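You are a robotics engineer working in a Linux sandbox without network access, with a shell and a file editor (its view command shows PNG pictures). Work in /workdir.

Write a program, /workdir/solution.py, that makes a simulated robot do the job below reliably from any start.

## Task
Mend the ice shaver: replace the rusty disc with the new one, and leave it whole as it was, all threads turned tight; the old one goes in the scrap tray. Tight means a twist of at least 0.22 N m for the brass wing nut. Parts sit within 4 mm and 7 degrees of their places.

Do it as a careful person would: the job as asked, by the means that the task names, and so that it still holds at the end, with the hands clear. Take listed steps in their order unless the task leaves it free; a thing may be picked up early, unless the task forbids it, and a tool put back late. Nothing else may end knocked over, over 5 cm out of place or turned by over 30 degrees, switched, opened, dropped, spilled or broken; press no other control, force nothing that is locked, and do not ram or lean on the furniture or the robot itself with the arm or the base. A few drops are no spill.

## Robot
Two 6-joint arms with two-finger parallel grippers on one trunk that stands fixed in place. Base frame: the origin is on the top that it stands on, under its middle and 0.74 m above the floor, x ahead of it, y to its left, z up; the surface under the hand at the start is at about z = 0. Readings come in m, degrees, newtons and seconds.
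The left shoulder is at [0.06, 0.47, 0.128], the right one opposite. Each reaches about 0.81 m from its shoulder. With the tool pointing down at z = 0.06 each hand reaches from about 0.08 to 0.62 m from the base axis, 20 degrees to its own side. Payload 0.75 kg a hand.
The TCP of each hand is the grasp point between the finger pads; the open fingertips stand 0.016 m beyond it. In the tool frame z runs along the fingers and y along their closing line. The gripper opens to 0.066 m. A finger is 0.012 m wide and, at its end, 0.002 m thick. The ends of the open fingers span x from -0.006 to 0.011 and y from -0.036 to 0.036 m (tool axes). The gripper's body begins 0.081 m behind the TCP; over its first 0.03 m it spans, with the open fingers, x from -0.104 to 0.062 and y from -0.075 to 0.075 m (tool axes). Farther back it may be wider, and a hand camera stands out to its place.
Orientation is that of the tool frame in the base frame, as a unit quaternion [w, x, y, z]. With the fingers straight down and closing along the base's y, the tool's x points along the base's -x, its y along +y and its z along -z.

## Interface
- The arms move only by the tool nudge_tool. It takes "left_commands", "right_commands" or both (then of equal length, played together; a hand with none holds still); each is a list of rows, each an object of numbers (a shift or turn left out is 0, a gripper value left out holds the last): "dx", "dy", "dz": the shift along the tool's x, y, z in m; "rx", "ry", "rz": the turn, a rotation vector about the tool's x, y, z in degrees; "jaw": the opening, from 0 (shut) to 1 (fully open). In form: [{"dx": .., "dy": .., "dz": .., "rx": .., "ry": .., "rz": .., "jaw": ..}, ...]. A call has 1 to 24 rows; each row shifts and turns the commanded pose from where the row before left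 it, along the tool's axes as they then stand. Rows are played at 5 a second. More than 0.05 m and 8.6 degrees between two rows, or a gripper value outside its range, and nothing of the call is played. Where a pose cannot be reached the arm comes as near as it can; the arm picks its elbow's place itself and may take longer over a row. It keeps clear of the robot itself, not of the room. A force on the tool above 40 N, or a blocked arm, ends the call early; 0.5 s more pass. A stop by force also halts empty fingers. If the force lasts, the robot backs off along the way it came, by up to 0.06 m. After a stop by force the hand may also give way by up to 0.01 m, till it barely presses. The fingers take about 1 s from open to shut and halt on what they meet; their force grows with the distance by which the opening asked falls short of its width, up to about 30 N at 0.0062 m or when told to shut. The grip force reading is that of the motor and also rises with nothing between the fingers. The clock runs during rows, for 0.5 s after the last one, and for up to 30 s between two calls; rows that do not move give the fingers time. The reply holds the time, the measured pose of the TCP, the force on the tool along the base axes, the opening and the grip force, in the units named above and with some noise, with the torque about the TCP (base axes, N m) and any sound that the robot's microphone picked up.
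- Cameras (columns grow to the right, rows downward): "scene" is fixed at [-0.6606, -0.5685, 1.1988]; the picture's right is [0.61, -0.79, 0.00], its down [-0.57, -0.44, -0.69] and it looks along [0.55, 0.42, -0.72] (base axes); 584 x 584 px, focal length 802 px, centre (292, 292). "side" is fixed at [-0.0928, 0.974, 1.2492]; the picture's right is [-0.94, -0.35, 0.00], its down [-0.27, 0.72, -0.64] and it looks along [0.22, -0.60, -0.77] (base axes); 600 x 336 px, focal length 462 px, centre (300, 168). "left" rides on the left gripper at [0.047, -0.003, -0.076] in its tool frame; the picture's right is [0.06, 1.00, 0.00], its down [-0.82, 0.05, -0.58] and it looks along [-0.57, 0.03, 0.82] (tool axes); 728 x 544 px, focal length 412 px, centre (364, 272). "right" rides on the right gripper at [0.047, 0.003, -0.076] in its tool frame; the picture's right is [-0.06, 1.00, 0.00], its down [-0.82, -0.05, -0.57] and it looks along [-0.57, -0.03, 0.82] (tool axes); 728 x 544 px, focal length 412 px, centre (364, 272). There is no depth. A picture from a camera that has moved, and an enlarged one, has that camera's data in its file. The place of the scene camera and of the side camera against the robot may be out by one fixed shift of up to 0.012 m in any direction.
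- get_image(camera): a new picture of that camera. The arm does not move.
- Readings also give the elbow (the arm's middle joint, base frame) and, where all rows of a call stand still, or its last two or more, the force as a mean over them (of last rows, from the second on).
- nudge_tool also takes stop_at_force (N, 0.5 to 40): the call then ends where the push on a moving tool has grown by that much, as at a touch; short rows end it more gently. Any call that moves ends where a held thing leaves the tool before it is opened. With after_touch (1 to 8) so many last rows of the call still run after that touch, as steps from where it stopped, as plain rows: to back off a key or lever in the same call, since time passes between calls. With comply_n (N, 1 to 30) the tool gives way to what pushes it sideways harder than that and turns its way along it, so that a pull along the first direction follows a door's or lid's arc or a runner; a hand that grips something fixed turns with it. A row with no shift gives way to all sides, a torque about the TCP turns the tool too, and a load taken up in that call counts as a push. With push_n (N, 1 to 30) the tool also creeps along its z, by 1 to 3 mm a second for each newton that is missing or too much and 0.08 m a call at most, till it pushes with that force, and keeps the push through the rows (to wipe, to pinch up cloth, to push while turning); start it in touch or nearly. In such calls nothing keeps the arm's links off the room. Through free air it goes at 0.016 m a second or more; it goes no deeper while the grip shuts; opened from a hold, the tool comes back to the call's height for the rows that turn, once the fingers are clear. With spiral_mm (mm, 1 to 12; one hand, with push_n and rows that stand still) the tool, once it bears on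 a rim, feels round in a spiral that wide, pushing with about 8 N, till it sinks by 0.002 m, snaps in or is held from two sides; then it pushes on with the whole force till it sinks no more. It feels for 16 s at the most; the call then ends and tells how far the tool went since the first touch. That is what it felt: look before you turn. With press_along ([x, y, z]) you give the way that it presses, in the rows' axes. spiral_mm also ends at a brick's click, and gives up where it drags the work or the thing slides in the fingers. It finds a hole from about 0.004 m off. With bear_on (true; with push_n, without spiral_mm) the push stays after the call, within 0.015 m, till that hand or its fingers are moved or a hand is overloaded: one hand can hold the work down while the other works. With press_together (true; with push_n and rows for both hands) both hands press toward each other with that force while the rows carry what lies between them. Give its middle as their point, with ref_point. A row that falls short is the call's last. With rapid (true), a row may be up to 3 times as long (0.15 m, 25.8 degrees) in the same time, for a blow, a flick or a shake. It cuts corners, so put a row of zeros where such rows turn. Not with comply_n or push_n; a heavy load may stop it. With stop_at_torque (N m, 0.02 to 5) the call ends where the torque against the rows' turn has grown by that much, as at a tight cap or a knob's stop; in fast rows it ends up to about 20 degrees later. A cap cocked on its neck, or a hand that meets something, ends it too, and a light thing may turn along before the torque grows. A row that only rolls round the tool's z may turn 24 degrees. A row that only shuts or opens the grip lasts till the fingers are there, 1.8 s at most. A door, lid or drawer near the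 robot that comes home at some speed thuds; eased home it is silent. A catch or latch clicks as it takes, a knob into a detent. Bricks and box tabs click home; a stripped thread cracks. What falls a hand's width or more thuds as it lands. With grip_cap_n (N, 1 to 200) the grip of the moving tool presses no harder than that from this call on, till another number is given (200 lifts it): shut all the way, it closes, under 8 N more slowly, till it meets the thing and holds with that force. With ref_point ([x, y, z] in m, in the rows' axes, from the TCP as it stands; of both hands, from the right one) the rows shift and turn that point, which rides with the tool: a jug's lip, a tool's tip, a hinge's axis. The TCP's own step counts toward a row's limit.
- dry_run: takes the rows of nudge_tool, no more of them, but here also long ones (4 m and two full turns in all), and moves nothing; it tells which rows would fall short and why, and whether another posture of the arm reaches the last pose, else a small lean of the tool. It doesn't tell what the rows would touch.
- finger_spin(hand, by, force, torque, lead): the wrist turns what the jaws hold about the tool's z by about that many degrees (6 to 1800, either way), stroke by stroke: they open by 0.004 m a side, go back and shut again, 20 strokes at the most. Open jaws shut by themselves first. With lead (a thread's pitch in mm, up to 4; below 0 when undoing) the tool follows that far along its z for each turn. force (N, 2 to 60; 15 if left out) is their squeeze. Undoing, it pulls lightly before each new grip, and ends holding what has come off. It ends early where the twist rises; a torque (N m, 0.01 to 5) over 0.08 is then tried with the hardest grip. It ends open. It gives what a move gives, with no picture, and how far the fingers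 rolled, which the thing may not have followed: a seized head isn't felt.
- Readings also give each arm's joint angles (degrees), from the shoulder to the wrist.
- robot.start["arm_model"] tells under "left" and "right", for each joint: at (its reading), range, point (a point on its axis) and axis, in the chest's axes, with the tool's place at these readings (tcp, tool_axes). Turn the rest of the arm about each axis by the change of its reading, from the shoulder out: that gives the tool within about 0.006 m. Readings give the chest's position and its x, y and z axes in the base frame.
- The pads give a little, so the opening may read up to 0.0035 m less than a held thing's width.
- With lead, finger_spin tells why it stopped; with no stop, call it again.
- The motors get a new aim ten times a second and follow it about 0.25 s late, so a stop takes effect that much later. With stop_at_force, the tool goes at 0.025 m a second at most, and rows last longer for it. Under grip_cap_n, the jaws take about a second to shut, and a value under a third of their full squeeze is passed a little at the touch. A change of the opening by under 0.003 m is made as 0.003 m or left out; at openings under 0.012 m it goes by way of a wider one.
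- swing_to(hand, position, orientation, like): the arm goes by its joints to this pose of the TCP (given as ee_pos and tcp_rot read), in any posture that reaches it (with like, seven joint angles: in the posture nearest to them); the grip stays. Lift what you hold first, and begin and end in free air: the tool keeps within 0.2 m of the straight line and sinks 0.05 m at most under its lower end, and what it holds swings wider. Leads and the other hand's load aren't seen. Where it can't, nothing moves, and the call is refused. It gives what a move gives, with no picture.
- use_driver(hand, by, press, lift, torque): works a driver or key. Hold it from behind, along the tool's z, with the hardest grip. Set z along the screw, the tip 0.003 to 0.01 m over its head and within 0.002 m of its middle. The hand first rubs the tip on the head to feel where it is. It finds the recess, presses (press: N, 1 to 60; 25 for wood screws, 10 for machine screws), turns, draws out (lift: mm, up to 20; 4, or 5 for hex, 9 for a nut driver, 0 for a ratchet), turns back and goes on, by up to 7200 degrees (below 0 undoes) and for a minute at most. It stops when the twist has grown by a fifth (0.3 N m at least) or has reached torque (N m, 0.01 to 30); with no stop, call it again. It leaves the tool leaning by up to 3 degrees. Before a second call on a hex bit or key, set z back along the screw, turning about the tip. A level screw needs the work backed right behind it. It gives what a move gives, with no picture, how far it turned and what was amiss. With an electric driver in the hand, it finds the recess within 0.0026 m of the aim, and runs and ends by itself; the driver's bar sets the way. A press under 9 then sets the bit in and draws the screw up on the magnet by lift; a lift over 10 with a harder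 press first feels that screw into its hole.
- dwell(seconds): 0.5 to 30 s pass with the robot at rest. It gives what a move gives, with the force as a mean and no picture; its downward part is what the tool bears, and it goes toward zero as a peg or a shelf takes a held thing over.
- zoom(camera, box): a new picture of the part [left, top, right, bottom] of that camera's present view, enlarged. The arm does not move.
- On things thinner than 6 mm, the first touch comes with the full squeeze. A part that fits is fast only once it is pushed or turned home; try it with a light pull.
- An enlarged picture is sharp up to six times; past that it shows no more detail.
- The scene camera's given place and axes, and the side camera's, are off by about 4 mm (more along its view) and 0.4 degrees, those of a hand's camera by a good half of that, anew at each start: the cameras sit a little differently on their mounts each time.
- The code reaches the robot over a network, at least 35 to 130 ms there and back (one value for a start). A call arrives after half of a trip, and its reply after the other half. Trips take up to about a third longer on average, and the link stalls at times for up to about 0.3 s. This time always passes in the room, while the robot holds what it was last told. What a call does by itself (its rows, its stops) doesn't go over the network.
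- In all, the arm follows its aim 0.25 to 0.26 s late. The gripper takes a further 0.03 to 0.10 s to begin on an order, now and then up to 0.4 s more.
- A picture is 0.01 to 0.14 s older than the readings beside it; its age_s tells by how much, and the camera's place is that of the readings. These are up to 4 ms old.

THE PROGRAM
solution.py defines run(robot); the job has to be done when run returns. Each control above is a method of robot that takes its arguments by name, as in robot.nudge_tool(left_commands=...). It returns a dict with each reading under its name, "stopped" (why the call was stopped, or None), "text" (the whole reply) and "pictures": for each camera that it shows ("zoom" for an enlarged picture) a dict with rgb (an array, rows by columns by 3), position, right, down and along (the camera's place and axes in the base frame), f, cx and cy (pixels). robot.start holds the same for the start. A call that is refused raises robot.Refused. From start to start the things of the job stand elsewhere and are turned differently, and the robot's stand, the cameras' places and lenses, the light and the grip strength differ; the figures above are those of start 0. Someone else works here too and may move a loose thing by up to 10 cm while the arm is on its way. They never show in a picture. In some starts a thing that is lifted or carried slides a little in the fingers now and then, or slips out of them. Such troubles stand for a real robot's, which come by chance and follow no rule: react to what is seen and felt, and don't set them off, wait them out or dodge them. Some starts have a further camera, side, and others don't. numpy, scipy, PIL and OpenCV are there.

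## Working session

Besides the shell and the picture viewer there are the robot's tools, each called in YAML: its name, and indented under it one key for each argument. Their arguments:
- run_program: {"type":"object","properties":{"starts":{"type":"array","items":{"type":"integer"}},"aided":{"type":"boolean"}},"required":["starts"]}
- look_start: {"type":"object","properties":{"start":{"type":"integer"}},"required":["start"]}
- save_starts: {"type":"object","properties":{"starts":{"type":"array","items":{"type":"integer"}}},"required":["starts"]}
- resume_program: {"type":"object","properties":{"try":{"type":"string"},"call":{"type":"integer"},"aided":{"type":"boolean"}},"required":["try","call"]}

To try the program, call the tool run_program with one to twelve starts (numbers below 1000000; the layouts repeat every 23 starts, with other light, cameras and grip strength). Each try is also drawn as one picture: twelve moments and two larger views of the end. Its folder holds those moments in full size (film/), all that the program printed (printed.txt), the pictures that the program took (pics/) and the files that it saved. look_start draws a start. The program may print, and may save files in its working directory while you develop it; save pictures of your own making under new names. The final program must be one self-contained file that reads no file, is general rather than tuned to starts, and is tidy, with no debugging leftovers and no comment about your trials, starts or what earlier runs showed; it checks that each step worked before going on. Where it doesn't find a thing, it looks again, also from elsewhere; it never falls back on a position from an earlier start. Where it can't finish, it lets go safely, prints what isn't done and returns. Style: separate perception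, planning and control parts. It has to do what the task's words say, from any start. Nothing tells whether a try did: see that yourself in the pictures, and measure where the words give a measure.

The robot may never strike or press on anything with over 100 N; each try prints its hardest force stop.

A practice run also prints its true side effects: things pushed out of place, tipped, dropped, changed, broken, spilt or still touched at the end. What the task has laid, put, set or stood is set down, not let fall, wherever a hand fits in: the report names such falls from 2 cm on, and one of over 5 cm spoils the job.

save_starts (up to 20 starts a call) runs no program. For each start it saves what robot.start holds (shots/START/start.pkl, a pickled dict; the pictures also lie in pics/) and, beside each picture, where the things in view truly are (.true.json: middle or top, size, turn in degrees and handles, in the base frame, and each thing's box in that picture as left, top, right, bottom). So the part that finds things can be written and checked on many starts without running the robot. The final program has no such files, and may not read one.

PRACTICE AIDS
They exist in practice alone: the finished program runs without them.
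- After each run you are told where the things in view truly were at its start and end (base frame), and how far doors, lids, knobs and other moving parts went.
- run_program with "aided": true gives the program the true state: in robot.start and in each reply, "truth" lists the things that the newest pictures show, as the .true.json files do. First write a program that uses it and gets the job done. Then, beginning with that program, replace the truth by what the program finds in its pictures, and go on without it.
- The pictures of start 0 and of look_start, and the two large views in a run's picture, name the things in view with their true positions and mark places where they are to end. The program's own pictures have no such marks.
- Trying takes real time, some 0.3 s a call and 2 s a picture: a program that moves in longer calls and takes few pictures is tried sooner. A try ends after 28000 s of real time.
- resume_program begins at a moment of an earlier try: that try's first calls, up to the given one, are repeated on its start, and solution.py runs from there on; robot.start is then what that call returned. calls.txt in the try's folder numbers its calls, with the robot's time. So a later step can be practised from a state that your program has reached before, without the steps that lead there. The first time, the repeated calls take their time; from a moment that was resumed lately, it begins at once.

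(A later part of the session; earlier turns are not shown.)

```bash
cd /workdir && awk '{ if (match($0,/^  \[ *[0-9]+/)) n=substr($0,4,RLENGTH-3)+0; if ((n>=776 && n<=798) || (n>=975 && n<=992)) print }' runs/022_start1/printed.txt | cut -c1-200; grep -h "measure l .* wing nut.*grip" runs/022_start{0,1,13,21}/printed.txt | cut -c1-170
```

```text
  [ 780   947] settle 10 [-0.4  1.5 -0.2  0.5  0.1  0.3]
  [ 781   948] jaws 15.8 (-96.9 129.3 19.6 h-113.2 t0.2) F[-0.5 -3.7 -0.1]
  [ 783   950] check_load l left wing nut  (-96.2 130.3 48.0 y-23.9 t0.5) true(-96 131 47 y-24 t1) err(-0.1 -0.7 0.2 y0) grip (-0.2 -1.7 21.9 h-89.5 t1.0) | lnut 0.90/125 0.2s
  [ 788   965] travel l (1.3 79.4 211.1 h45.0 t0.0) 5 calls miss [ 1.3 -0.5 -0.2 -0.4 -0.5 -0.1] 0.3s
  [ 790   965] measure l left wing nut  (-1.2 78.8 187.5 y129.6 t1.0) true(-1 79 187 y130 t1) err(-0.4 -0.0 -0.3 y-0) grip (-0.3 -1.6 23.1 h-84.6 t1.5) dT [-0.2 -0.1 -0.7  0.0 -0.2 -0.0] dW [-0.1  0.1
  [ 794   969] settle 4 [ 0.4 -0.2 -0.1  0.4 -0.1 -0.1]
  [ 796   969] measure l left wing nut  (-1.3 77.8 172.2 y129.9 t3.1) true(-1 78 171 y131 t4) err(-0.1 0.4 -0.6 y-1) grip (-0.4 -1.5 23.5 h-84.8 t2.7) dT [-0.1  0.3  0.2  0.0 -0.0  0.0] dW [-0.2  0.1 
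  [ 797   969] check_load l left wing nut  (-1.4 77.6 172.3 y130.0 t3.7) true(-1 78 171 y131 t4) err(-0.2 0.3 -0.5 y-1) grip (-0.5 -1.5 23.3 h-84.9 t3.3) | lnut 0.66/122 0.2s
  [ 797   969] parking (-98.0 131.6 -1.1 y-5.1 t0.0) 0.1s
  [ 975  1176] check_load l right wing nut  (-133.7 72.2 49.4 y-24.2 t0.6) true(-133 73 49 y-24 t0) err(-0.7 -0.9 -0.4 y-0) grip (-0.1 -0.8 20.3 h-89.3 t0.4) | rnut 0.89/125 0.2s
  [ 980  1190] travel l (0.7 -77.4 209.4 h45.0 t0.0) 5 calls miss [ 1.3  0.4  1.3 -0.5 -0.3  0.1] 0.2s
  [ 982  1190] measure l right wing nut  (-0.5 -78.1 187.2 y135.6 t0.6) true(0 -78 186 y135 t1) err(-0.6 -0.2 0.4 y1) grip (-0.1 -0.8 20.6 h-90.6 t1.1) dT [ 0.6  0.1 -0.3 -0.1  0.3  0.0] dW [-0.4  0.1
  [ 988  1196] settle 6 [ 0.3  0.1 -0.6  0.0 -0.1  0.1]
  [ 990  1196] measure l right wing nut  (-0.6 -77.9 172.8 y121.2 t5.7) true(0 -77 171 y110 t3) err(0.0 -0.0 0.9 y11) grip (-0.6 1.0 20.6 h-76.2 t5.6) dT [ 0.0  0.2  0.0 -0.0  0.1  0.0] dW [ 0.1 -0.1 
  [ 991  1196] check_load l right wing nut  (-0.6 -78.0 173.4 y118.9 t4.6) true(0 -77 170 y110 t3) err(0.2 -0.5 1.6 y9) grip (0.1 0.7 19.9 h-74.0 t4.5) | rnut 0.54/114 0.3s
  [ 991  1196] parking (-122.4 83.7 -1.5 y-16.0 t0.0) 0.1s
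  [ 213   313] measure l right wing nut  (0.3 -78.9 181.8 y111.4 t1.3) true(0 -79 181 y112 t1) err(0.2 0.4 0.0 y-1) grip (-0.3 0.3 20.2 h-66.7 t0.8) dT [ 0.4  0.1  0.0 -0
  [ 304   447] measure l left wing nut  (-1.0 79.6 184.3 y112.1 t1.4) true(-1 79 184 y111 t0) err(0.1 0.3 -0.5 y1) grip (0.6 0.0 19.1 h-67.3 t1.5) dT [ 0.0 -0.3  0.3  0.1
  [ 790  1012] measure l left wing nut  (-2.0 77.0 185.3 y133.9 t1.2) true(-2 77 185 y134 t1) err(0.0 0.2 -0.5 y-0) grip (-0.3 -0.6 19.1 h-89.1 t1.7) dT [ 0.3  0.1 -0.5  
  [ 794  1015] measure l left wing nut  (-0.3 78.3 171.8 y133.8 t1.2) true(0 78 172 y134 t0) err(-0.3 0.6 -0.0 y-0) grip (-0.3 -0.4 19.3 h-89.0 t1.3) dT [-0.1  0.1 -0.1  
  [ 927  1179] measure l right wing nut  (2.2 -78.0 187.6 y-45.1 t1.3) true(2 -78 187 y-46 t1) err(0.0 0.2 -0.2 y1) grip (0.1 -0.4 20.1 h90.3 t1.3) dT [ 0.4  0.1 -0.3 -0.
  [ 938  1188] measure l right wing nut  (-0.4 -78.2 171.8 y-44.6 t1.4) true(0 -78 171 y-46 t1) err(-0.6 0.0 -0.0 y1) grip (0.2 -0.2 19.8 h89.7 t1.4) dT [-0.3 -0.1  0.2  
  [ 197   281] measure l right wing nut  (-0.4 -79.1 184.2 y111.2 t1.1) true(0 -79 184 y111 t0) err(-0.4 0.1 0.4 y0) grip (0.1 -0.4 19.1 h-65.9 t1.0) dT [ 0.3  0.3  0.2 -
  [ 284   402] measure l left wing nut  (-0.4 78.5 182.6 y111.8 t0.9) true(0 78 183 y112 t0) err(-0.5 0.6 -0.2 y-0) grip (0.0 -0.4 18.6 h-66.6 t0.7) dT [-0.0  0.1  0.0 -0
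  [ 790   965] measure l left wing nut  (-1.2 78.8 187.5 y129.6 t1.0) true(-1 79 187 y130 t1) err(-0.4 -0.0 -0.3 y-0) grip (-0.3 -1.6 23.1 h-84.6 t1.5) dT [-0.2 -0.1 -0.7
  [ 796   969] measure l left wing nut  (-1.3 77.8 172.2 y129.9 t3.1) true(-1 78 171 y131 t4) err(-0.1 0.4 -0.6 y-1) grip (-0.4 -1.5 23.5 h-84.8 t2.7) dT [-0.1  0.3  0.2 
  [ 839  1025] measure l left wing nut  (-0.4 78.9 189.3 y134.2 t0.9) true(0 79 189 y135 t0) err(-0.4 0.1 -0.5 y-1) grip (-0.2 -0.1 20.2 h-89.2 t0.8) dT [-0.2  0.1 -0.3 -
  [ 845  1029] measure l left wing nut  (-0.8 77.9 171.4 y133.8 t1.2) true(0 78 171 y135 t0) err(-0.6 0.0 -0.4 y-1) grip (-0.0 0.0 20.3 h-88.7 t1.0) dT [-0.0  0.0 -0.1  0
  [ 982  1190] measure l right wing nut  (-0.5 -78.1 187.2 y135.6 t0.6) true(0 -78 186 y135 t1) err(-0.6 -0.2 0.4 y1) grip (-0.1 -0.8 20.6 h-90.6 t1.1) dT [ 0.6  0.1 -0.3
  [ 990  1196] measure l right wing nut  (-0.6 -77.9 172.8 y121.2 t5.7) true(0 -77 171 y110 t3) err(0.0 -0.0 0.9 y11) grip (-0.6 1.0 20.6 h-76.2 t5.6) dT [ 0.0  0.2  0.0 
  [1035  1254] measure l right wing nut  (-0.5 -79.3 185.2 y135.3 t0.5) true(0 -79 185 y134 t0) err(-0.4 -0.2 0.4 y1) grip (0.1 -0.3 22.6 h-90.4 t0.2) dT [ 0.5 -0.1  0.3 
  [1038  1256] measure l right wing nut  (0.0 -78.2 171.2 y136.5 t1.1) true(0 -78 170 y137 t2) err(0.0 -0.0 0.4 y-0) grip (0.1 -0.6 22.7 h-91.3 t1.1) dT [ 0.1  0.0 -0.1  
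  [ 192   285] measure l right wing nut  (0.2 -78.9 185.0 y111.1 t1.2) true(0 -79 184 y111 t0) err(0.1 0.4 0.2 y0) grip (0.0 -0.2 20.2 h-66.2 t0.9) dT [ 0.1  0.5  0.2 -0.
  [ 291   422] measure l left wing nut  (0.1 77.3 185.6 y111.8 t1.5) true(0 77 185 y112 t1) err(0.1 0.5 -0.2 y-0) grip (-0.0 -0.3 18.6 h-67.0 t0.9) dT [ 0.5 -0.3  0.3  0.
  [ 760   967] measure l left wing nut  (-1.3 78.5 189.8 y130.0 t1.7) true(-1 78 190 y130 t0) err(-0.4 0.8 -0.0 y-0) grip (-0.3 -0.5 20.2 h-85.2 t1.6) dT [-0.3  0.1 -0.4 
  [ 767   972] measure l left wing nut  (0.9 79.1 171.5 y103.7 t5.0) true(2 79 170 y109 t4) err(-0.2 -0.2 -0.3 y-5) grip (0.3 1.6 20.5 h-58.7 t5.2) dT [ 0.0 -0.0 -0.1 -0.
  [ 811  1031] measure l left wing nut  (-1.1 77.8 188.6 y134.1 t2.4) true(-1 78 188 y134 t1) err(-0.3 0.2 -0.2 y0) grip (-0.5 0.3 19.0 h-89.0 t2.3) dT [-0.0 -0.1 -0.4 -0
  [ 814  1033] measure l left wing nut  (-0.7 78.1 171.9 y134.3 t2.2) true(0 78 172 y134 t0) err(-0.8 0.5 0.1 y0) grip (-0.5 0.3 19.0 h-88.9 t2.1) dT [-0.1  0.5  0.1  0.0
  [ 942  1192] measure l right wing nut  (0.4 -78.8 185.5 y136.7 t1.1) true(0 -79 185 y136 t1) err(0.2 0.3 0.7 y1) grip (-0.1 0.1 19.6 h-91.5 t1.2) dT [ 0.3  0.0 -0.1 -0.
  [ 948  1197] measure l right wing nut  (0.1 -78.2 172.8 y136.9 t1.1) true(0 -78 172 y136 t1) err(-0.1 -0.2 0.0 y1) grip (-0.1 0.1 19.5 h-91.6 t1.0) dT [ 0.3 -0.2 -0.1  
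  [ 197   292] measure l right wing nut  (-0.0 -79.3 181.9 y112.1 t1.7) true(0 -79 181 y-68 t1) err(-0.1 -0.0 0.1 y0) grip (0.2 -0.7 18.9 h-67.1 t1.1) dT [ 0.4  0.2  0.2 
  [ 311   442] measure l left wing nut  (-0.4 78.7 182.1 y110.6 t0.3) true(0 79 182 y-69 t0) err(-0.4 -0.2 -0.7 y-0) grip (0.1 0.1 19.2 h-66.0 t0.7) dT [-0.4 -0.2 -0.1  0
  [ 784   981] measure l left wing nut  (-0.7 75.9 186.3 y134.1 t0.3) true(0 75 186 y-45 t1) err(-0.7 0.9 -0.5 y-1) grip (-0.1 0.2 18.7 h-89.1 t0.2) dT [ 0.5  0.5 -0.7 -0
  [ 787   983] measure l left wing nut  (0.3 78.0 172.1 y134.2 t0.8) true(0 77 172 y-45 t1) err(0.2 0.9 -0.7 y-1) grip (-0.2 0.5 19.2 h-89.2 t0.9) dT [-0.3 -0.5  0.6  0.0
  [ 932  1156] measure l right wing nut  (0.3 -79.3 186.6 y135.3 t0.2) true(0 -79 186 y-45 t1) err(0.3 -0.3 -0.2 y0) grip (-0.0 -0.7 19.7 h-90.2 t0.5) dT [ 0.3 -0.2  0.1 
  [ 938  1161] measure l right wing nut  (-0.4 -78.3 173.0 y137.6 t1.4) true(0 -78 172 y-43 t1) err(-0.5 0.0 0.2 y1) grip (-0.2 -1.4 19.7 h-92.4 t1.4) dT [-0.0  0.3 -0.0 
  [ 982  1221] measure l right wing nut  (0.8 -79.4 188.6 y135.9 t0.9) true(1 -79 188 y-44 t0) err(-0.2 -0.2 0.8 y-0) grip (0.0 -0.6 18.7 h-90.8 t0.8) dT [ 0.2 -0.1 -0.0 
  [ 986  1224] measure l right wing nut  (-0.3 -78.0 172.7 y136.2 t1.2) true(0 -78 173 y-45 t0) err(-0.4 0.3 -0.1 y1) grip (-0.1 -0.8 18.1 h-91.4 t1.2) dT [ 0.2  0.1 -0.3
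```

```bash
cd /workdir && for s in 0 1 13 21; do echo "#### $s"; grep -h -B5 -A1 "steady_twist 0.[34]" runs/022_start$s/printed.txt | grep -E "roll|steady" | sed -e 's/F\[[^]]*\]//' | cut -c1-120 ; done; for s in 0 1 13 21 6 7 8 9; do grep -h "roll 1[0-9][0-9]\|roll [0-9][0-9] " runs/022_start$s/printed.txt | head -1 | cut -c1-150; done
```

```text
#### 0
  [ 887  1132] roll -10 (-0.1 78.0 183.0 h-53.3 t0.2) tw 0.21 lag 1.79 w 14.8 
  [ 888  1133] roll -4 (-0.1 78.1 183.0 h-57.2 t0.2) tw 0.20 lag 1.75 w 14.8 
  [ 889  1134] roll -4 (-0.2 78.1 183.0 h-60.6 t0.2) tw 0.30 lag 2.49 w 15.0 
  [ 890  1134] roll -4 (-0.2 78.2 183.0 h-64.5 t0.2) tw 0.32 lag 2.45 w 15.0 
  [ 891  1135] roll -4 (-0.3 78.3 182.9 h-67.9 t0.2) tw 0.41 lag 3.09 w 15.0 
  [ 894  1138] steady_twist 0.367
  [ 895  1138] roll -4 (-0.3 78.3 182.9 h-71.8 t0.2) tw 0.46 lag 3.25 w 15.1 
  [ 898  1141] steady_twist 0.399
  [1053  1324] roll -10 (0.3 -78.5 182.7 h-54.4 t0.2) tw 0.05 lag 0.94 w 14.8 
  [1054  1325] roll -10 (0.2 -78.5 183.0 h-64.1 t0.1) tw 0.09 lag 1.19 w 14.8 
  [1055  1326] roll -10 (0.1 -78.4 183.0 h-73.3 t0.1) tw 0.27 lag 2.03 w 14.8 
  [1056  1327] roll -4 (0.0 -78.3 183.0 h-77.0 t0.1) tw 0.33 lag 2.29 w 15.0 
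  [1057  1328] roll -4 (0.0 -78.1 183.0 h-80.7 t0.1) tw 0.36 lag 2.57 w 15.0 
  [1060  1330] steady_twist 0.325
  [1061  1331] roll -4 (-0.1 -78.0 183.0 h-84.4 t0.0) tw 0.41 lag 2.96 w 15.0 
  [1064  1334] steady_twist 0.352
  [1065  1334] roll -4 (-0.1 -77.9 182.5 h-87.8 t0.0) tw 0.49 lag 3.46 w 15.0 
  [1068  1337] steady_twist 0.418
#### 1
  [ 941  1144] roll -4 (-0.0 77.7 181.9 h-60.7 t0.2) tw 0.30 lag 2.15 w 14.9 
  [ 942  1145] roll -4 (-0.1 77.8 181.9 h-64.6 t0.2) tw 0.34 lag 2.32 w 14.9 
  [ 943  1146] roll -4 (-0.2 78.1 181.9 h-68.4 t0.2) tw 0.38 lag 2.57 w 14.9 
  [ 946  1148] steady_twist 0.294
  [ 947  1149] roll -4 (-0.1 78.0 182.0 h-72.2 t0.1) tw 0.46 lag 2.63 w 14.9 
  [ 950  1151] steady_twist 0.365
  [ 951  1152] roll -4 (-0.1 78.0 181.9 h-75.4 t0.1) tw 0.54 lag 3.36 w 15.1 
  [ 954  1154] steady_twist 0.478
  [1130  1370] roll -10 (-0.3 -77.7 180.6 h-44.3 t0.2) tw 0.05 lag 0.59 w 14.9 
  [1131  1371] roll -10 (-0.3 -77.7 180.6 h-53.4 t0.2) tw 0.22 lag 1.59 w 14.9 
  [1132  1372] roll -4 (-0.3 -77.7 180.6 h-57.2 t0.2) tw 0.27 lag 1.74 w 14.9 
  [1133  1372] roll -4 (-0.3 -77.5 180.6 h-61.1 t0.2) tw 0.30 lag 1.85 w 14.9 
  [1134  1373] roll -4 (-0.3 -77.5 180.6 h-64.4 t0.2) tw 0.39 lag 2.48 w 14.9 
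  [1137  1376] steady_twist 0.327
  [1138  1376] roll -4 (-0.4 -77.5 180.6 h-68.1 t0.2) tw 0.39 lag 2.83 w 15.1 
  [1141  1378] steady_twist 0.359
  [1142  1379] roll -4 (-0.3 -77.5 180.6 h-71.7 t0.2) tw 0.51 lag 3.26 w 15.4 
  [1145  1382] steady_twist 0.459
#### 13
  [ 904  1147] roll -4 (0.4 77.2 181.6 h-51.2 t0.3) tw 0.24 lag 2.01 w 15.0 
  [ 905  1148] roll -4 (0.3 77.3 181.6 h-54.5 t0.3) tw 0.31 lag 2.68 w 15.0 
  [ 906  1149] roll -4 (0.3 77.3 181.6 h-58.6 t0.3) tw 0.32 lag 2.57 w 15.0 
  [ 907  1150] roll -4 (0.2 77.4 181.6 h-62.7 t0.2) tw 0.35 lag 2.39 w 15.5 
  [ 908  1150] roll -4 (0.1 77.3 181.5 h-66.3 t0.2) tw 0.42 lag 2.91 w 15.5 
  [ 911  1153] steady_twist 0.342
  [ 912  1154] roll -4 (0.1 77.1 181.5 h-69.9 t0.2) tw 0.45 lag 3.21 w 15.8 
  [ 915  1156] steady_twist 0.420
  [1035  1309] roll -10 (-0.7 -77.0 181.9 h-53.9 t0.6) tw 0.19 lag 1.47 w 14.7 
  [1036  1310] roll -4 (-0.5 -77.0 181.9 h-57.7 t0.6) tw 0.22 lag 1.60 w 14.7 
  [1037  1311] roll -4 (-0.5 -77.1 181.9 h-61.3 t0.5) tw 0.30 lag 2.08 w 14.7 
  [1038  1312] roll -4 (-0.5 -77.1 181.9 h-64.8 t0.5) tw 0.33 lag 2.52 w 15.0 
  [1039  1312] roll -4 (-0.3 -77.2 181.9 h-68.6 t0.5) tw 0.41 lag 2.63 w 15.0 
  [1042  1315] steady_twist 0.345
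  [1043  1316] roll -4 (-0.3 -77.3 181.9 h-71.9 t0.5) tw 0.48 lag 3.37 w 15.0 
  [1046  1318] steady_twist 0.419
#### 21
  [ 890  1105] roll -4 (-0.9 78.6 182.5 h-40.9 t0.4) tw 0.32 lag 2.52 w 14.8 
  [ 891  1106] roll -4 (-0.8 78.6 182.6 h-45.1 t0.4) tw 0.31 lag 2.31 w 14.9 
  [ 892  1106] roll -4 (-1.0 78.9 182.5 h-48.9 t0.5) tw 0.35 lag 2.55 w 15.1 
  [ 893  1107] roll -4 (-1.2 79.3 182.4 h-52.8 t0.6) tw 0.36 lag 2.69 w 15.3 
  [ 894  1108] roll -4 (-1.4 79.7 182.4 h-56.9 t0.7) tw 0.37 lag 2.59 w 15.5 
  [ 897  1110] steady_twist 0.305
  [ 898  1111] roll -4 (-1.2 80.0 182.4 h-60.8 t0.7) tw 0.32 lag 2.63 w 15.7 
  [ 899  1112] roll -4 (-1.3 80.6 182.4 h-66.3 t0.9) tw 0.11 lag 1.09 w 15.1 
  [ 900  1113] roll -10 (-0.9 82.1 182.3 h-75.4 t1.3) tw 0.24 lag 2.07 w 14.4 
  [ 901  1114] roll -4 (-0.7 82.6 182.3 h-79.6 t1.4) tw 0.27 lag 1.87 w 14.2 
  [ 902  1114] roll -4 (-0.6 83.0 182.3 h-83.0 t1.5) tw 0.35 lag 2.37 w 14.2 
  [ 903  1115] roll -4 (-0.3 83.1 182.3 h-86.1 t1.5) tw 0.45 lag 3.08 w 14.2 
  [ 906  1118] steady_twist 0.396
  [1094  1349] roll -4 (0.2 -78.3 181.8 h-68.1 t0.3) tw 0.21 lag 1.52 w 14.8 
  [1095  1350] roll -4 (0.2 -78.2 181.8 h-71.8 t0.3) tw 0.25 lag 1.73 w 14.8 
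  [1096  1351] roll -4 (0.1 -78.2 181.8 h-75.4 t0.3) tw 0.35 lag 2.18 w 14.9 
  [1097  1352] roll -4 (0.1 -78.2 181.8 h-79.0 t0.3) tw 0.33 lag 2.59 w 14.9 
  [1098  1352] roll -4 (0.3 -78.5 181.7 h-83.2 t0.3) tw 0.39 lag 2.35 w 15.1 
  [1101  1355] steady_twist 0.322
  [1102  1356] roll -4 (0.3 -78.5 181.8 h-86.8 t0.3) tw 0.42 lag 2.74 w 15.5 
  [1105  1358] steady_twist 0.356
  [ 111   181] roll 135 (-1.0 -79.5 183.0 h44.3 t0.8) tw -0.07 lag -0.66 w 14.8 F[ 1.4 -7.9  0.9]
  [ 116   179] roll 135 (0.2 -78.0 182.2 h44.6 t0.5) tw -0.03 lag -0.16 w 14.9 F[ 0.3 -2.3  3.1]
  [ 115   183] roll 135 (0.1 -77.7 181.3 h44.3 t1.0) tw -0.03 lag -0.80 w 14.7 F[-0.8  5.5  0.2]
  [ 112   182] roll 135 (-0.3 -78.5 181.2 h44.3 t1.5) tw -0.06 lag -0.14 w 14.8 F[ 0.2 -4.2  0.0]
  [ 114   183] roll 135 (-1.1 -78.8 181.9 h44.2 t1.0) tw -0.04 lag -0.42 w 14.6 F[-1.1 -1.3  0.4]
  [ 110   181] roll 135 (-1.4 -78.9 182.9 h43.9 t0.7) tw -0.03 lag -0.97 w 14.7 F[ 0.3  2.4 -1.1]
  [ 120   197] roll 135 (-0.8 -78.7 182.7 h44.4 t0.6) tw -0.04 lag -0.14 w 14.7 F[ 0.8 -7.1 -0.2]
  [ 111   180] roll 136 (-0.4 -78.4 183.2 h44.6 t1.4) tw -0.02 lag -0.56 w 14.6 F[ 0.5 -3.8  0.7]
```

```bash
cd /workdir && for s in 0 1 13 21 6 7 8 9; do echo "# $s"; grep -h -B1 "yields" runs/022_start$s/printed.txt | grep -v "^--" | sed -e 's/tw.*w /w /' | awk '{printf "%s%s", $0, (NR%2? " ||":"\n")}' | sed -e 's/  */ /g' | cut -c1-190; done | head -70
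```

```text
# 0
 [ 180 271] roll 180 (-1.1 -78.7 186.1 h44.1 t0.3) w 14.8 F[-0.7 -2.0 0.0] || [ 182 273] yields False (-1.1 -78.7 186.1 h44.2 t0.3) F[ -3.0 9.1 -14.0]
 [ 189 282] roll 180 (-0.1 -77.8 187.2 h44.5 t0.4) w 14.8 F[-0.1 -0.1 -0.9] || [ 191 283] yields False (-0.1 -77.8 187.2 h44.5 t0.3) F[ -1.5 11.2 -12.6]
 [ 195 291] roll 180 (-0.1 -77.7 187.9 h44.6 t0.2) w 14.8 F[ 0.8 -4.9 2.8] || [ 197 292] yields False (-0.3 -77.7 189.1 h44.5 t0.1) F[-0.6 5.1 -6.9]
 [ 201 300] roll 180 (-0.2 -77.9 189.0 h44.7 t0.2) w 14.8 F[ 0.9 -7.0 1.5] || [ 203 302] yields False (-0.1 -78.1 190.5 h44.9 t0.3) F[-0.8 5.1 -5.0]
 [ 208 310] roll 180 (-0.4 -78.1 189.9 h44.4 t0.3) w 14.7 F[ 0.2 3.7 -1.2] || [ 210 312] yields True (-0.5 -78.8 193.6 h44.5 t0.5) F[-0.5 7.0 -6.7]
 [ 293 434] roll 180 (-0.2 78.3 186.8 h44.4 t0.1) w 14.8 F[-0.8 1.2 0.1] || [ 295 436] yields False (-0.2 78.4 186.9 h44.5 t0.2) F[ 0.1 -1.5 -17.0]
 [ 299 443] roll 180 (-0.5 78.5 187.6 h44.6 t0.4) w 14.8 F[ 0.7 -1.3 1.0] || [ 301 445] yields True (-1.0 79.1 190.7 h44.8 t0.5) F[-0.6 -0.9 -5.2]
 [ 812 1033] roll -180 (-0.4 77.9 186.7 h-134.5 t0.5) w 15.9 F[-2.3 5.3 9.7] || [ 814 1034] yields False (-0.3 77.9 187.3 h-134.6 t0.4) F[ -0.4 2.7 -20.7]
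 [ 945 1196] roll -180 (-0.4 -77.4 187.8 h-134.5 t0.8) w 15.9 F[-0.3 1.5 8.5] || [ 947 1198] yields False (-0.3 -77.3 187.9 h-134.6 t0.8) F[ -2.1 9.3 -16.5]
# 1
 [ 171 254] roll 180 (-0.2 -77.9 187.5 h44.0 t0.3) w 14.9 F[ 0.2 -1.6 -0.6] || [ 173 255] yields False (-0.1 -78.0 187.5 h44.0 t0.2) F[ -1.2 9.7 -10.1]
 [ 183 266] roll 180 (-0.2 -78.2 186.8 h44.2 t0.4) w 14.9 F[-1.0 2.3 0.4] || [ 185 268] yields False (-0.2 -78.1 186.9 h44.4 t0.6) F[ -0.9 12.8 -16.6]
 [ 192 278] roll 180 (0.1 -78.2 188.5 h44.9 t0.2) w 14.9 F[ 0.7 -3.3 3.1] || [ 194 279] yields True (-0.0 -78.3 192.0 h45.1 t0.2) F[-1.8 5.0 -4.3]
 [ 273 390] roll 180 (-0.1 77.9 186.8 h44.6 t0.4) w 14.9 F[-0.8 -0.2 2.3] || [ 275 391] yields False (-0.1 78.0 186.8 h44.7 t0.4) F[ -0.1 -0.6 -17.4]
 [ 279 399] roll 180 (0.4 77.9 187.1 h45.1 t0.5) w 14.9 F[ 0.3 -0.7 3.4] || [ 281 400] yields True (-0.2 78.7 189.1 h45.2 t0.4) F[ 0.2 -1.3 -6.9]
 [ 858 1041] roll -180 (-0.4 78.3 187.7 h-134.5 t0.5) w 15.8 F[-1.7 1.9 11.7] || [ 860 1043] yields False (-0.4 78.2 187.9 h-134.5 t0.5) F[ -0.3 2.2 -19.6]
 [1043 1263] roll -180 (-0.1 -77.8 192.1 h-134.6 t0.6) w 15.6 F[ 0.9 -8.1 14.3] || [1045 1264] yields False (-0.0 -77.9 192.1 h-134.7 t0.5) F[ -1.0 11.8 -17.1]
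# 13
 [ 170 261] roll 180 (0.4 -77.9 187.9 h44.8 t0.2) w 14.7 F[-0.7 0.3 -0.4] || [ 172 262] yields False (0.4 -78.0 187.9 h45.0 t0.5) F[-1.1 11.8 -9.4]
 [ 179 271] roll 179 (-0.4 -78.4 188.2 h44.3 t0.1) w 14.7 F[ 1.3 -4.9 -0.7] || [ 181 273] yields False (-0.4 -78.5 188.3 h44.6 t0.3) F[-0.2 2.2 -6.1]
 [ 187 282] roll 180 (0.1 -77.9 189.4 h44.5 t0.2) w 14.7 F[-1.4 5.8 0.0] || [ 189 284] yields True (0.2 -78.0 194.1 h44.8 t0.2) F[-1.1 8.2 -5.2]
 [ 275 405] roll 180 (-0.1 79.1 188.2 h44.9 t0.1) w 14.7 F[ 1.6 2.2 3.1] || [ 277 407] yields False (-0.2 79.1 188.2 h45.0 t0.1) F[ 1.8 -7.5 -15.9]
 [ 286 418] roll 180 (-0.2 78.7 187.2 h44.7 t0.2) w 14.7 F[ 1.2 -1.8 1.4] || [ 288 420] yields True (-0.2 78.3 190.7 h44.7 t0.2) F[-0.1 -0.2 -6.4]
 [ 825 1044] roll -180 (1.1 79.8 185.8 h-134.4 t0.4) w 14.7 F[-1.4 6.4 9.9] || [ 827 1046] yields False (1.1 79.8 185.8 h-134.4 t0.4) F[ 0.4 -2.9 -12.7]
 [ 954 1204] roll -180 (0.4 -77.5 188.3 h-134.4 t0.3) w 15.8 F[ 0.8 -1.5 9.1] || [ 956 1206] yields False (0.4 -77.6 188.3 h-134.5 t0.2) F[ -1.8 10.8 -16.8]
# 21
 [ 167 257] roll 179 (-0.4 -78.3 187.1 h44.3 t0.4) w 14.8 F[ 1.0 -11.8 6.1] || [ 169 259] yields False (-0.4 -78.3 187.1 h44.5 t0.4) F[ -0.3 7.5 -13.3]
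 [ 177 268] roll 180 (-0.7 -78.5 188.0 h44.0 t0.2) w 14.8 F[ 0.3 -6.1 -1.9] || [ 179 270] yields False (-0.6 -78.5 188.0 h44.1 t0.2) F[ 0.1 11.1 -15.8]
 [ 185 279] roll 180 (-0.6 -77.8 188.4 h44.7 t0.1) w 14.8 F[ 0.2 2.7 0.1] || [ 187 281] yields False (-0.6 -78.4 189.7 h44.9 t0.2) F[-0.2 3.4 -5.9]
 [ 192 289] roll 180 (-0.1 -78.0 188.0 h45.0 t0.3) w 14.8 F[ 0.1 -4.8 1.3] || [ 194 290] yields True (0.2 -78.3 190.0 h45.1 t0.4) F[-0.2 4.2 -5.4]
 [ 285 414] roll 180 (0.1 78.3 187.6 h44.1 t0.6) w 14.8 F[ 0.9 -3.9 3.7] || [ 287 415] yields False (0.2 78.4 187.6 h44.2 t0.6) F[ 0.4 -0.2 -17.5]
 [ 299 429] roll 180 (0.5 78.1 187.8 h44.3 t0.2) w 14.8 F[-0.8 -3.8 4.0] || [ 301 430] yields False (0.3 78.0 189.2 h44.5 t0.2) F[ 0.4 -0.9 -4.6]
 [ 306 438] roll 180 (0.1 77.9 187.7 h44.7 t0.2) w 14.8 F[ 0.2 -2.2 0.6] || [ 308 440] yields True (0.0 78.6 189.6 h44.9 t0.2) F[-0.3 -3.1 -4.6]
 [ 793 990] roll -180 (1.0 79.1 187.0 h-134.4 t0.2) w 14.8 F[-0.4 6.6 12.8] || [ 795 992] yields False (1.0 79.1 187.0 h-134.5 t0.3) F[ 2.3 5.1 -20.1]
 [ 992 1230] roll -180 (-0.7 -78.1 186.9 h-134.6 t0.8) w 15.8 F[-0.8 -2.3 1.5] || [ 994 1232] yields False (-0.6 -78.3 187.0 h-135.0 t0.5) F[ 0.0 9.9 -17.9]
# 6
 [ 164 256] roll 180 (-0.1 -78.1 187.3 h44.0 t0.3) w 14.6 F[-0.1 -8.4 3.2] || [ 166 257] yields False (-0.2 -78.1 187.4 h44.4 t0.4) F[ -0.4 11.2 -16.3]
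 [ 173 266] roll 180 (0.3 -77.5 187.9 h44.6 t0.4) w 14.8 F[ 1.0 -9.2 4.7] || [ 175 268] yields False (0.3 -77.5 188.0 h44.8 t0.5) F[ -0.7 11.3 -17.1]
 [ 179 275] roll 180 (-0.8 -78.1 189.3 h44.4 t0.4) w 14.6 F[-0.2 2.6 0.1] || [ 181 277] yields True (-1.1 -78.6 192.9 h44.6 t0.5) F[-0.6 6.0 -5.5]
 [ 279 407] roll 180 (0.0 78.5 187.7 h44.7 t0.2) w 14.6 F[-0.5 -4.2 4.0] || [ 281 409] yields False (0.0 78.6 188.1 h44.5 t0.4) F[ -0.4 1.8 -20.1]
 [ 285 416] roll 180 (-0.9 77.9 189.0 h44.4 t0.9) w 14.6 F[-0.3 -1.8 1.4] || [ 287 418] yields True (-0.7 77.8 190.7 h44.2 t1.2) F[-0.4 -1.3 -6.5]
# 7
 [ 172 264] roll 180 (-0.6 -78.0 187.0 h44.5 t0.2) w 14.7 F[ 0.3 -4.3 0.5] || [ 174 265] yields False (-0.5 -78.0 187.0 h44.5 t0.1) F[ -1.7 9.9 -13.2]
 [ 181 274] roll 180 (-0.0 -77.9 187.2 h44.2 t0.3) w 14.7 F[ 1.1 -11.7 7.3] || [ 183 276] yields False (-0.0 -77.9 187.2 h44.3 t0.3) F[ 0.0 -0.5 -7.3]
 [ 189 285] roll 180 (-0.3 -77.9 189.5 h44.6 t0.3) w 14.7 F[-0.6 2.1 0.0] || [ 191 287] yields True (-0.7 -78.2 193.3 h44.7 t0.4) F[ 0.1 -1.6 -1.9]
 [ 282 414] roll 180 (-0.1 78.5 187.3 h44.3 t0.2) w 14.7 F[ 0.8 2.7 0.8] || [ 284 416] yields False (-0.1 78.5 187.4 h44.4 t0.2) F[ 0.5 -1.2 -16.4]
 [ 290 425] roll 180 (-0.1 78.4 188.8 h44.5 t0.2) w 14.7 F[ 0.1 1.7 0.2] || [ 292 426] yields True (0.1 78.9 192.6 h43.7 t0.3) F[-0.8 -0.4 -7.0]
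# 8
 [ 185 284] roll 180 (-1.0 -78.8 190.5 h44.0 t0.2) w 14.7 F[ 1.8 -13.1 9.3] || [ 187 286] yields False (-1.0 -78.7 190.5 h44.3 t0.2) F[-1.4 16.0 -0.5]
 [ 197 297] roll 180 (-0.8 -78.3 189.4 h44.5 t0.3) w 14.7 F[ 0.4 -5.0 2.3] || [ 199 299] yields False (-0.8 -78.4 189.4 h44.6 t0.2) F[-3.0 14.5 -0.3]
 [ 206 309] roll 180 (-0.4 -78.6 190.3 h44.4 t0.7) w 14.7 F[ 1.4 -9.2 8.2] || [ 208 311] yields False (-0.5 -78.7 191.5 h44.6 t0.4) F[-3.5 15.1 0.1]
 [ 213 320] roll 180 (-1.5 -78.6 190.6 h44.4 t0.4) w 14.7 F[-1.0 8.0 0.0] || [ 215 321] yields False (-1.5 -78.6 190.9 h44.5 t0.4) F[-1.3 9.5 0.6]
 [ 229 337] roll 180 (-0.0 -77.9 193.3 h44.6 t0.4) w 14.7 F[ 0.3 -2.3 2.7] || [ 231 339] yields False (0.1 -77.8 194.3 h44.8 t0.4) F[-1.8 11.6 -0.8]
 [ 238 348] roll 180 (-0.9 -78.4 188.3 h44.4 t0.5) w 14.7 F[ 1.1 -11.4 2.7] || [ 240 350] yields False (-1.0 -78.7 188.8 h44.8 t0.5) F[-1.9 12.3 -1.2]
 [ 254 366] roll 180 (0.5 -78.4 190.6 h44.5 t0.0) w 14.7 F[ 1.3 -7.6 6.8] || [ 256 367] yields True (0.4 -80.2 193.3 h44.7 t0.2) F[-2.1 15.4 -6.6]
 [ 362 505] roll 180 (0.7 79.2 187.8 h44.5 t0.2) w 14.7 F[ 0.4 2.4 1.9] || [ 364 507] yields False (0.8 79.3 187.8 h44.7 t0.2) F[ -0.6 1.3 -16.2]
 [ 369 516] roll 180 (0.3 78.4 188.2 h44.7 t0.1) w 14.7 F[ 1.0 -2.6 1.3] || [ 371 517] yields True (0.2 78.5 190.1 h45.0 t0.1) F[ 0.8 -1.8 -5.8]
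# 9
 [ 173 264] roll 179 (-0.7 -78.9 187.1 h44.3 t0.5) w 14.6 F[ 0.5 -9.7 2.7] || [ 175 266] yields False (-0.8 -78.8 187.0 h44.4 t0.7) F[-0.2 2.2 -6.9]
 [ 187 278] roll 180 (-0.5 -78.3 187.5 h44.7 t0.3) w 14.6 F[ 1.0 -4.9 -0.7] || [ 189 280] yields False (-0.6 -78.2 187.6 h44.7 t0.2) F[ -1.6 10.1 -16.9]
 [ 194 288] roll 180 (-0.0 -78.3 188.1 h44.9 t0.3) w 14.6 F[ 1.0 -2.3 -0.1] || [ 196 290] yields True (0.3 -78.8 192.8 h45.2 t0.4) F[-1.6 7.5 -6.0]
 [ 288 417] roll 180 (-0.8 78.2 187.4 h44.4 t0.6) w 14.6 F[-2.4 2.9 0.1] || [ 290 418] yields False (-0.8 78.1 187.5 h44.3 t0.5) F[ -2.8 0.6 -15.1]
 [ 297 429] roll 180 (0.1 78.9 188.0 h44.9 t0.2) w 14.8 F[-0.6 5.0 0.9] || [ 299 430] yields True (0.4 78.1 190.8 h45.2 t0.1) F[ 0.2 -0.5 -6.6]
```

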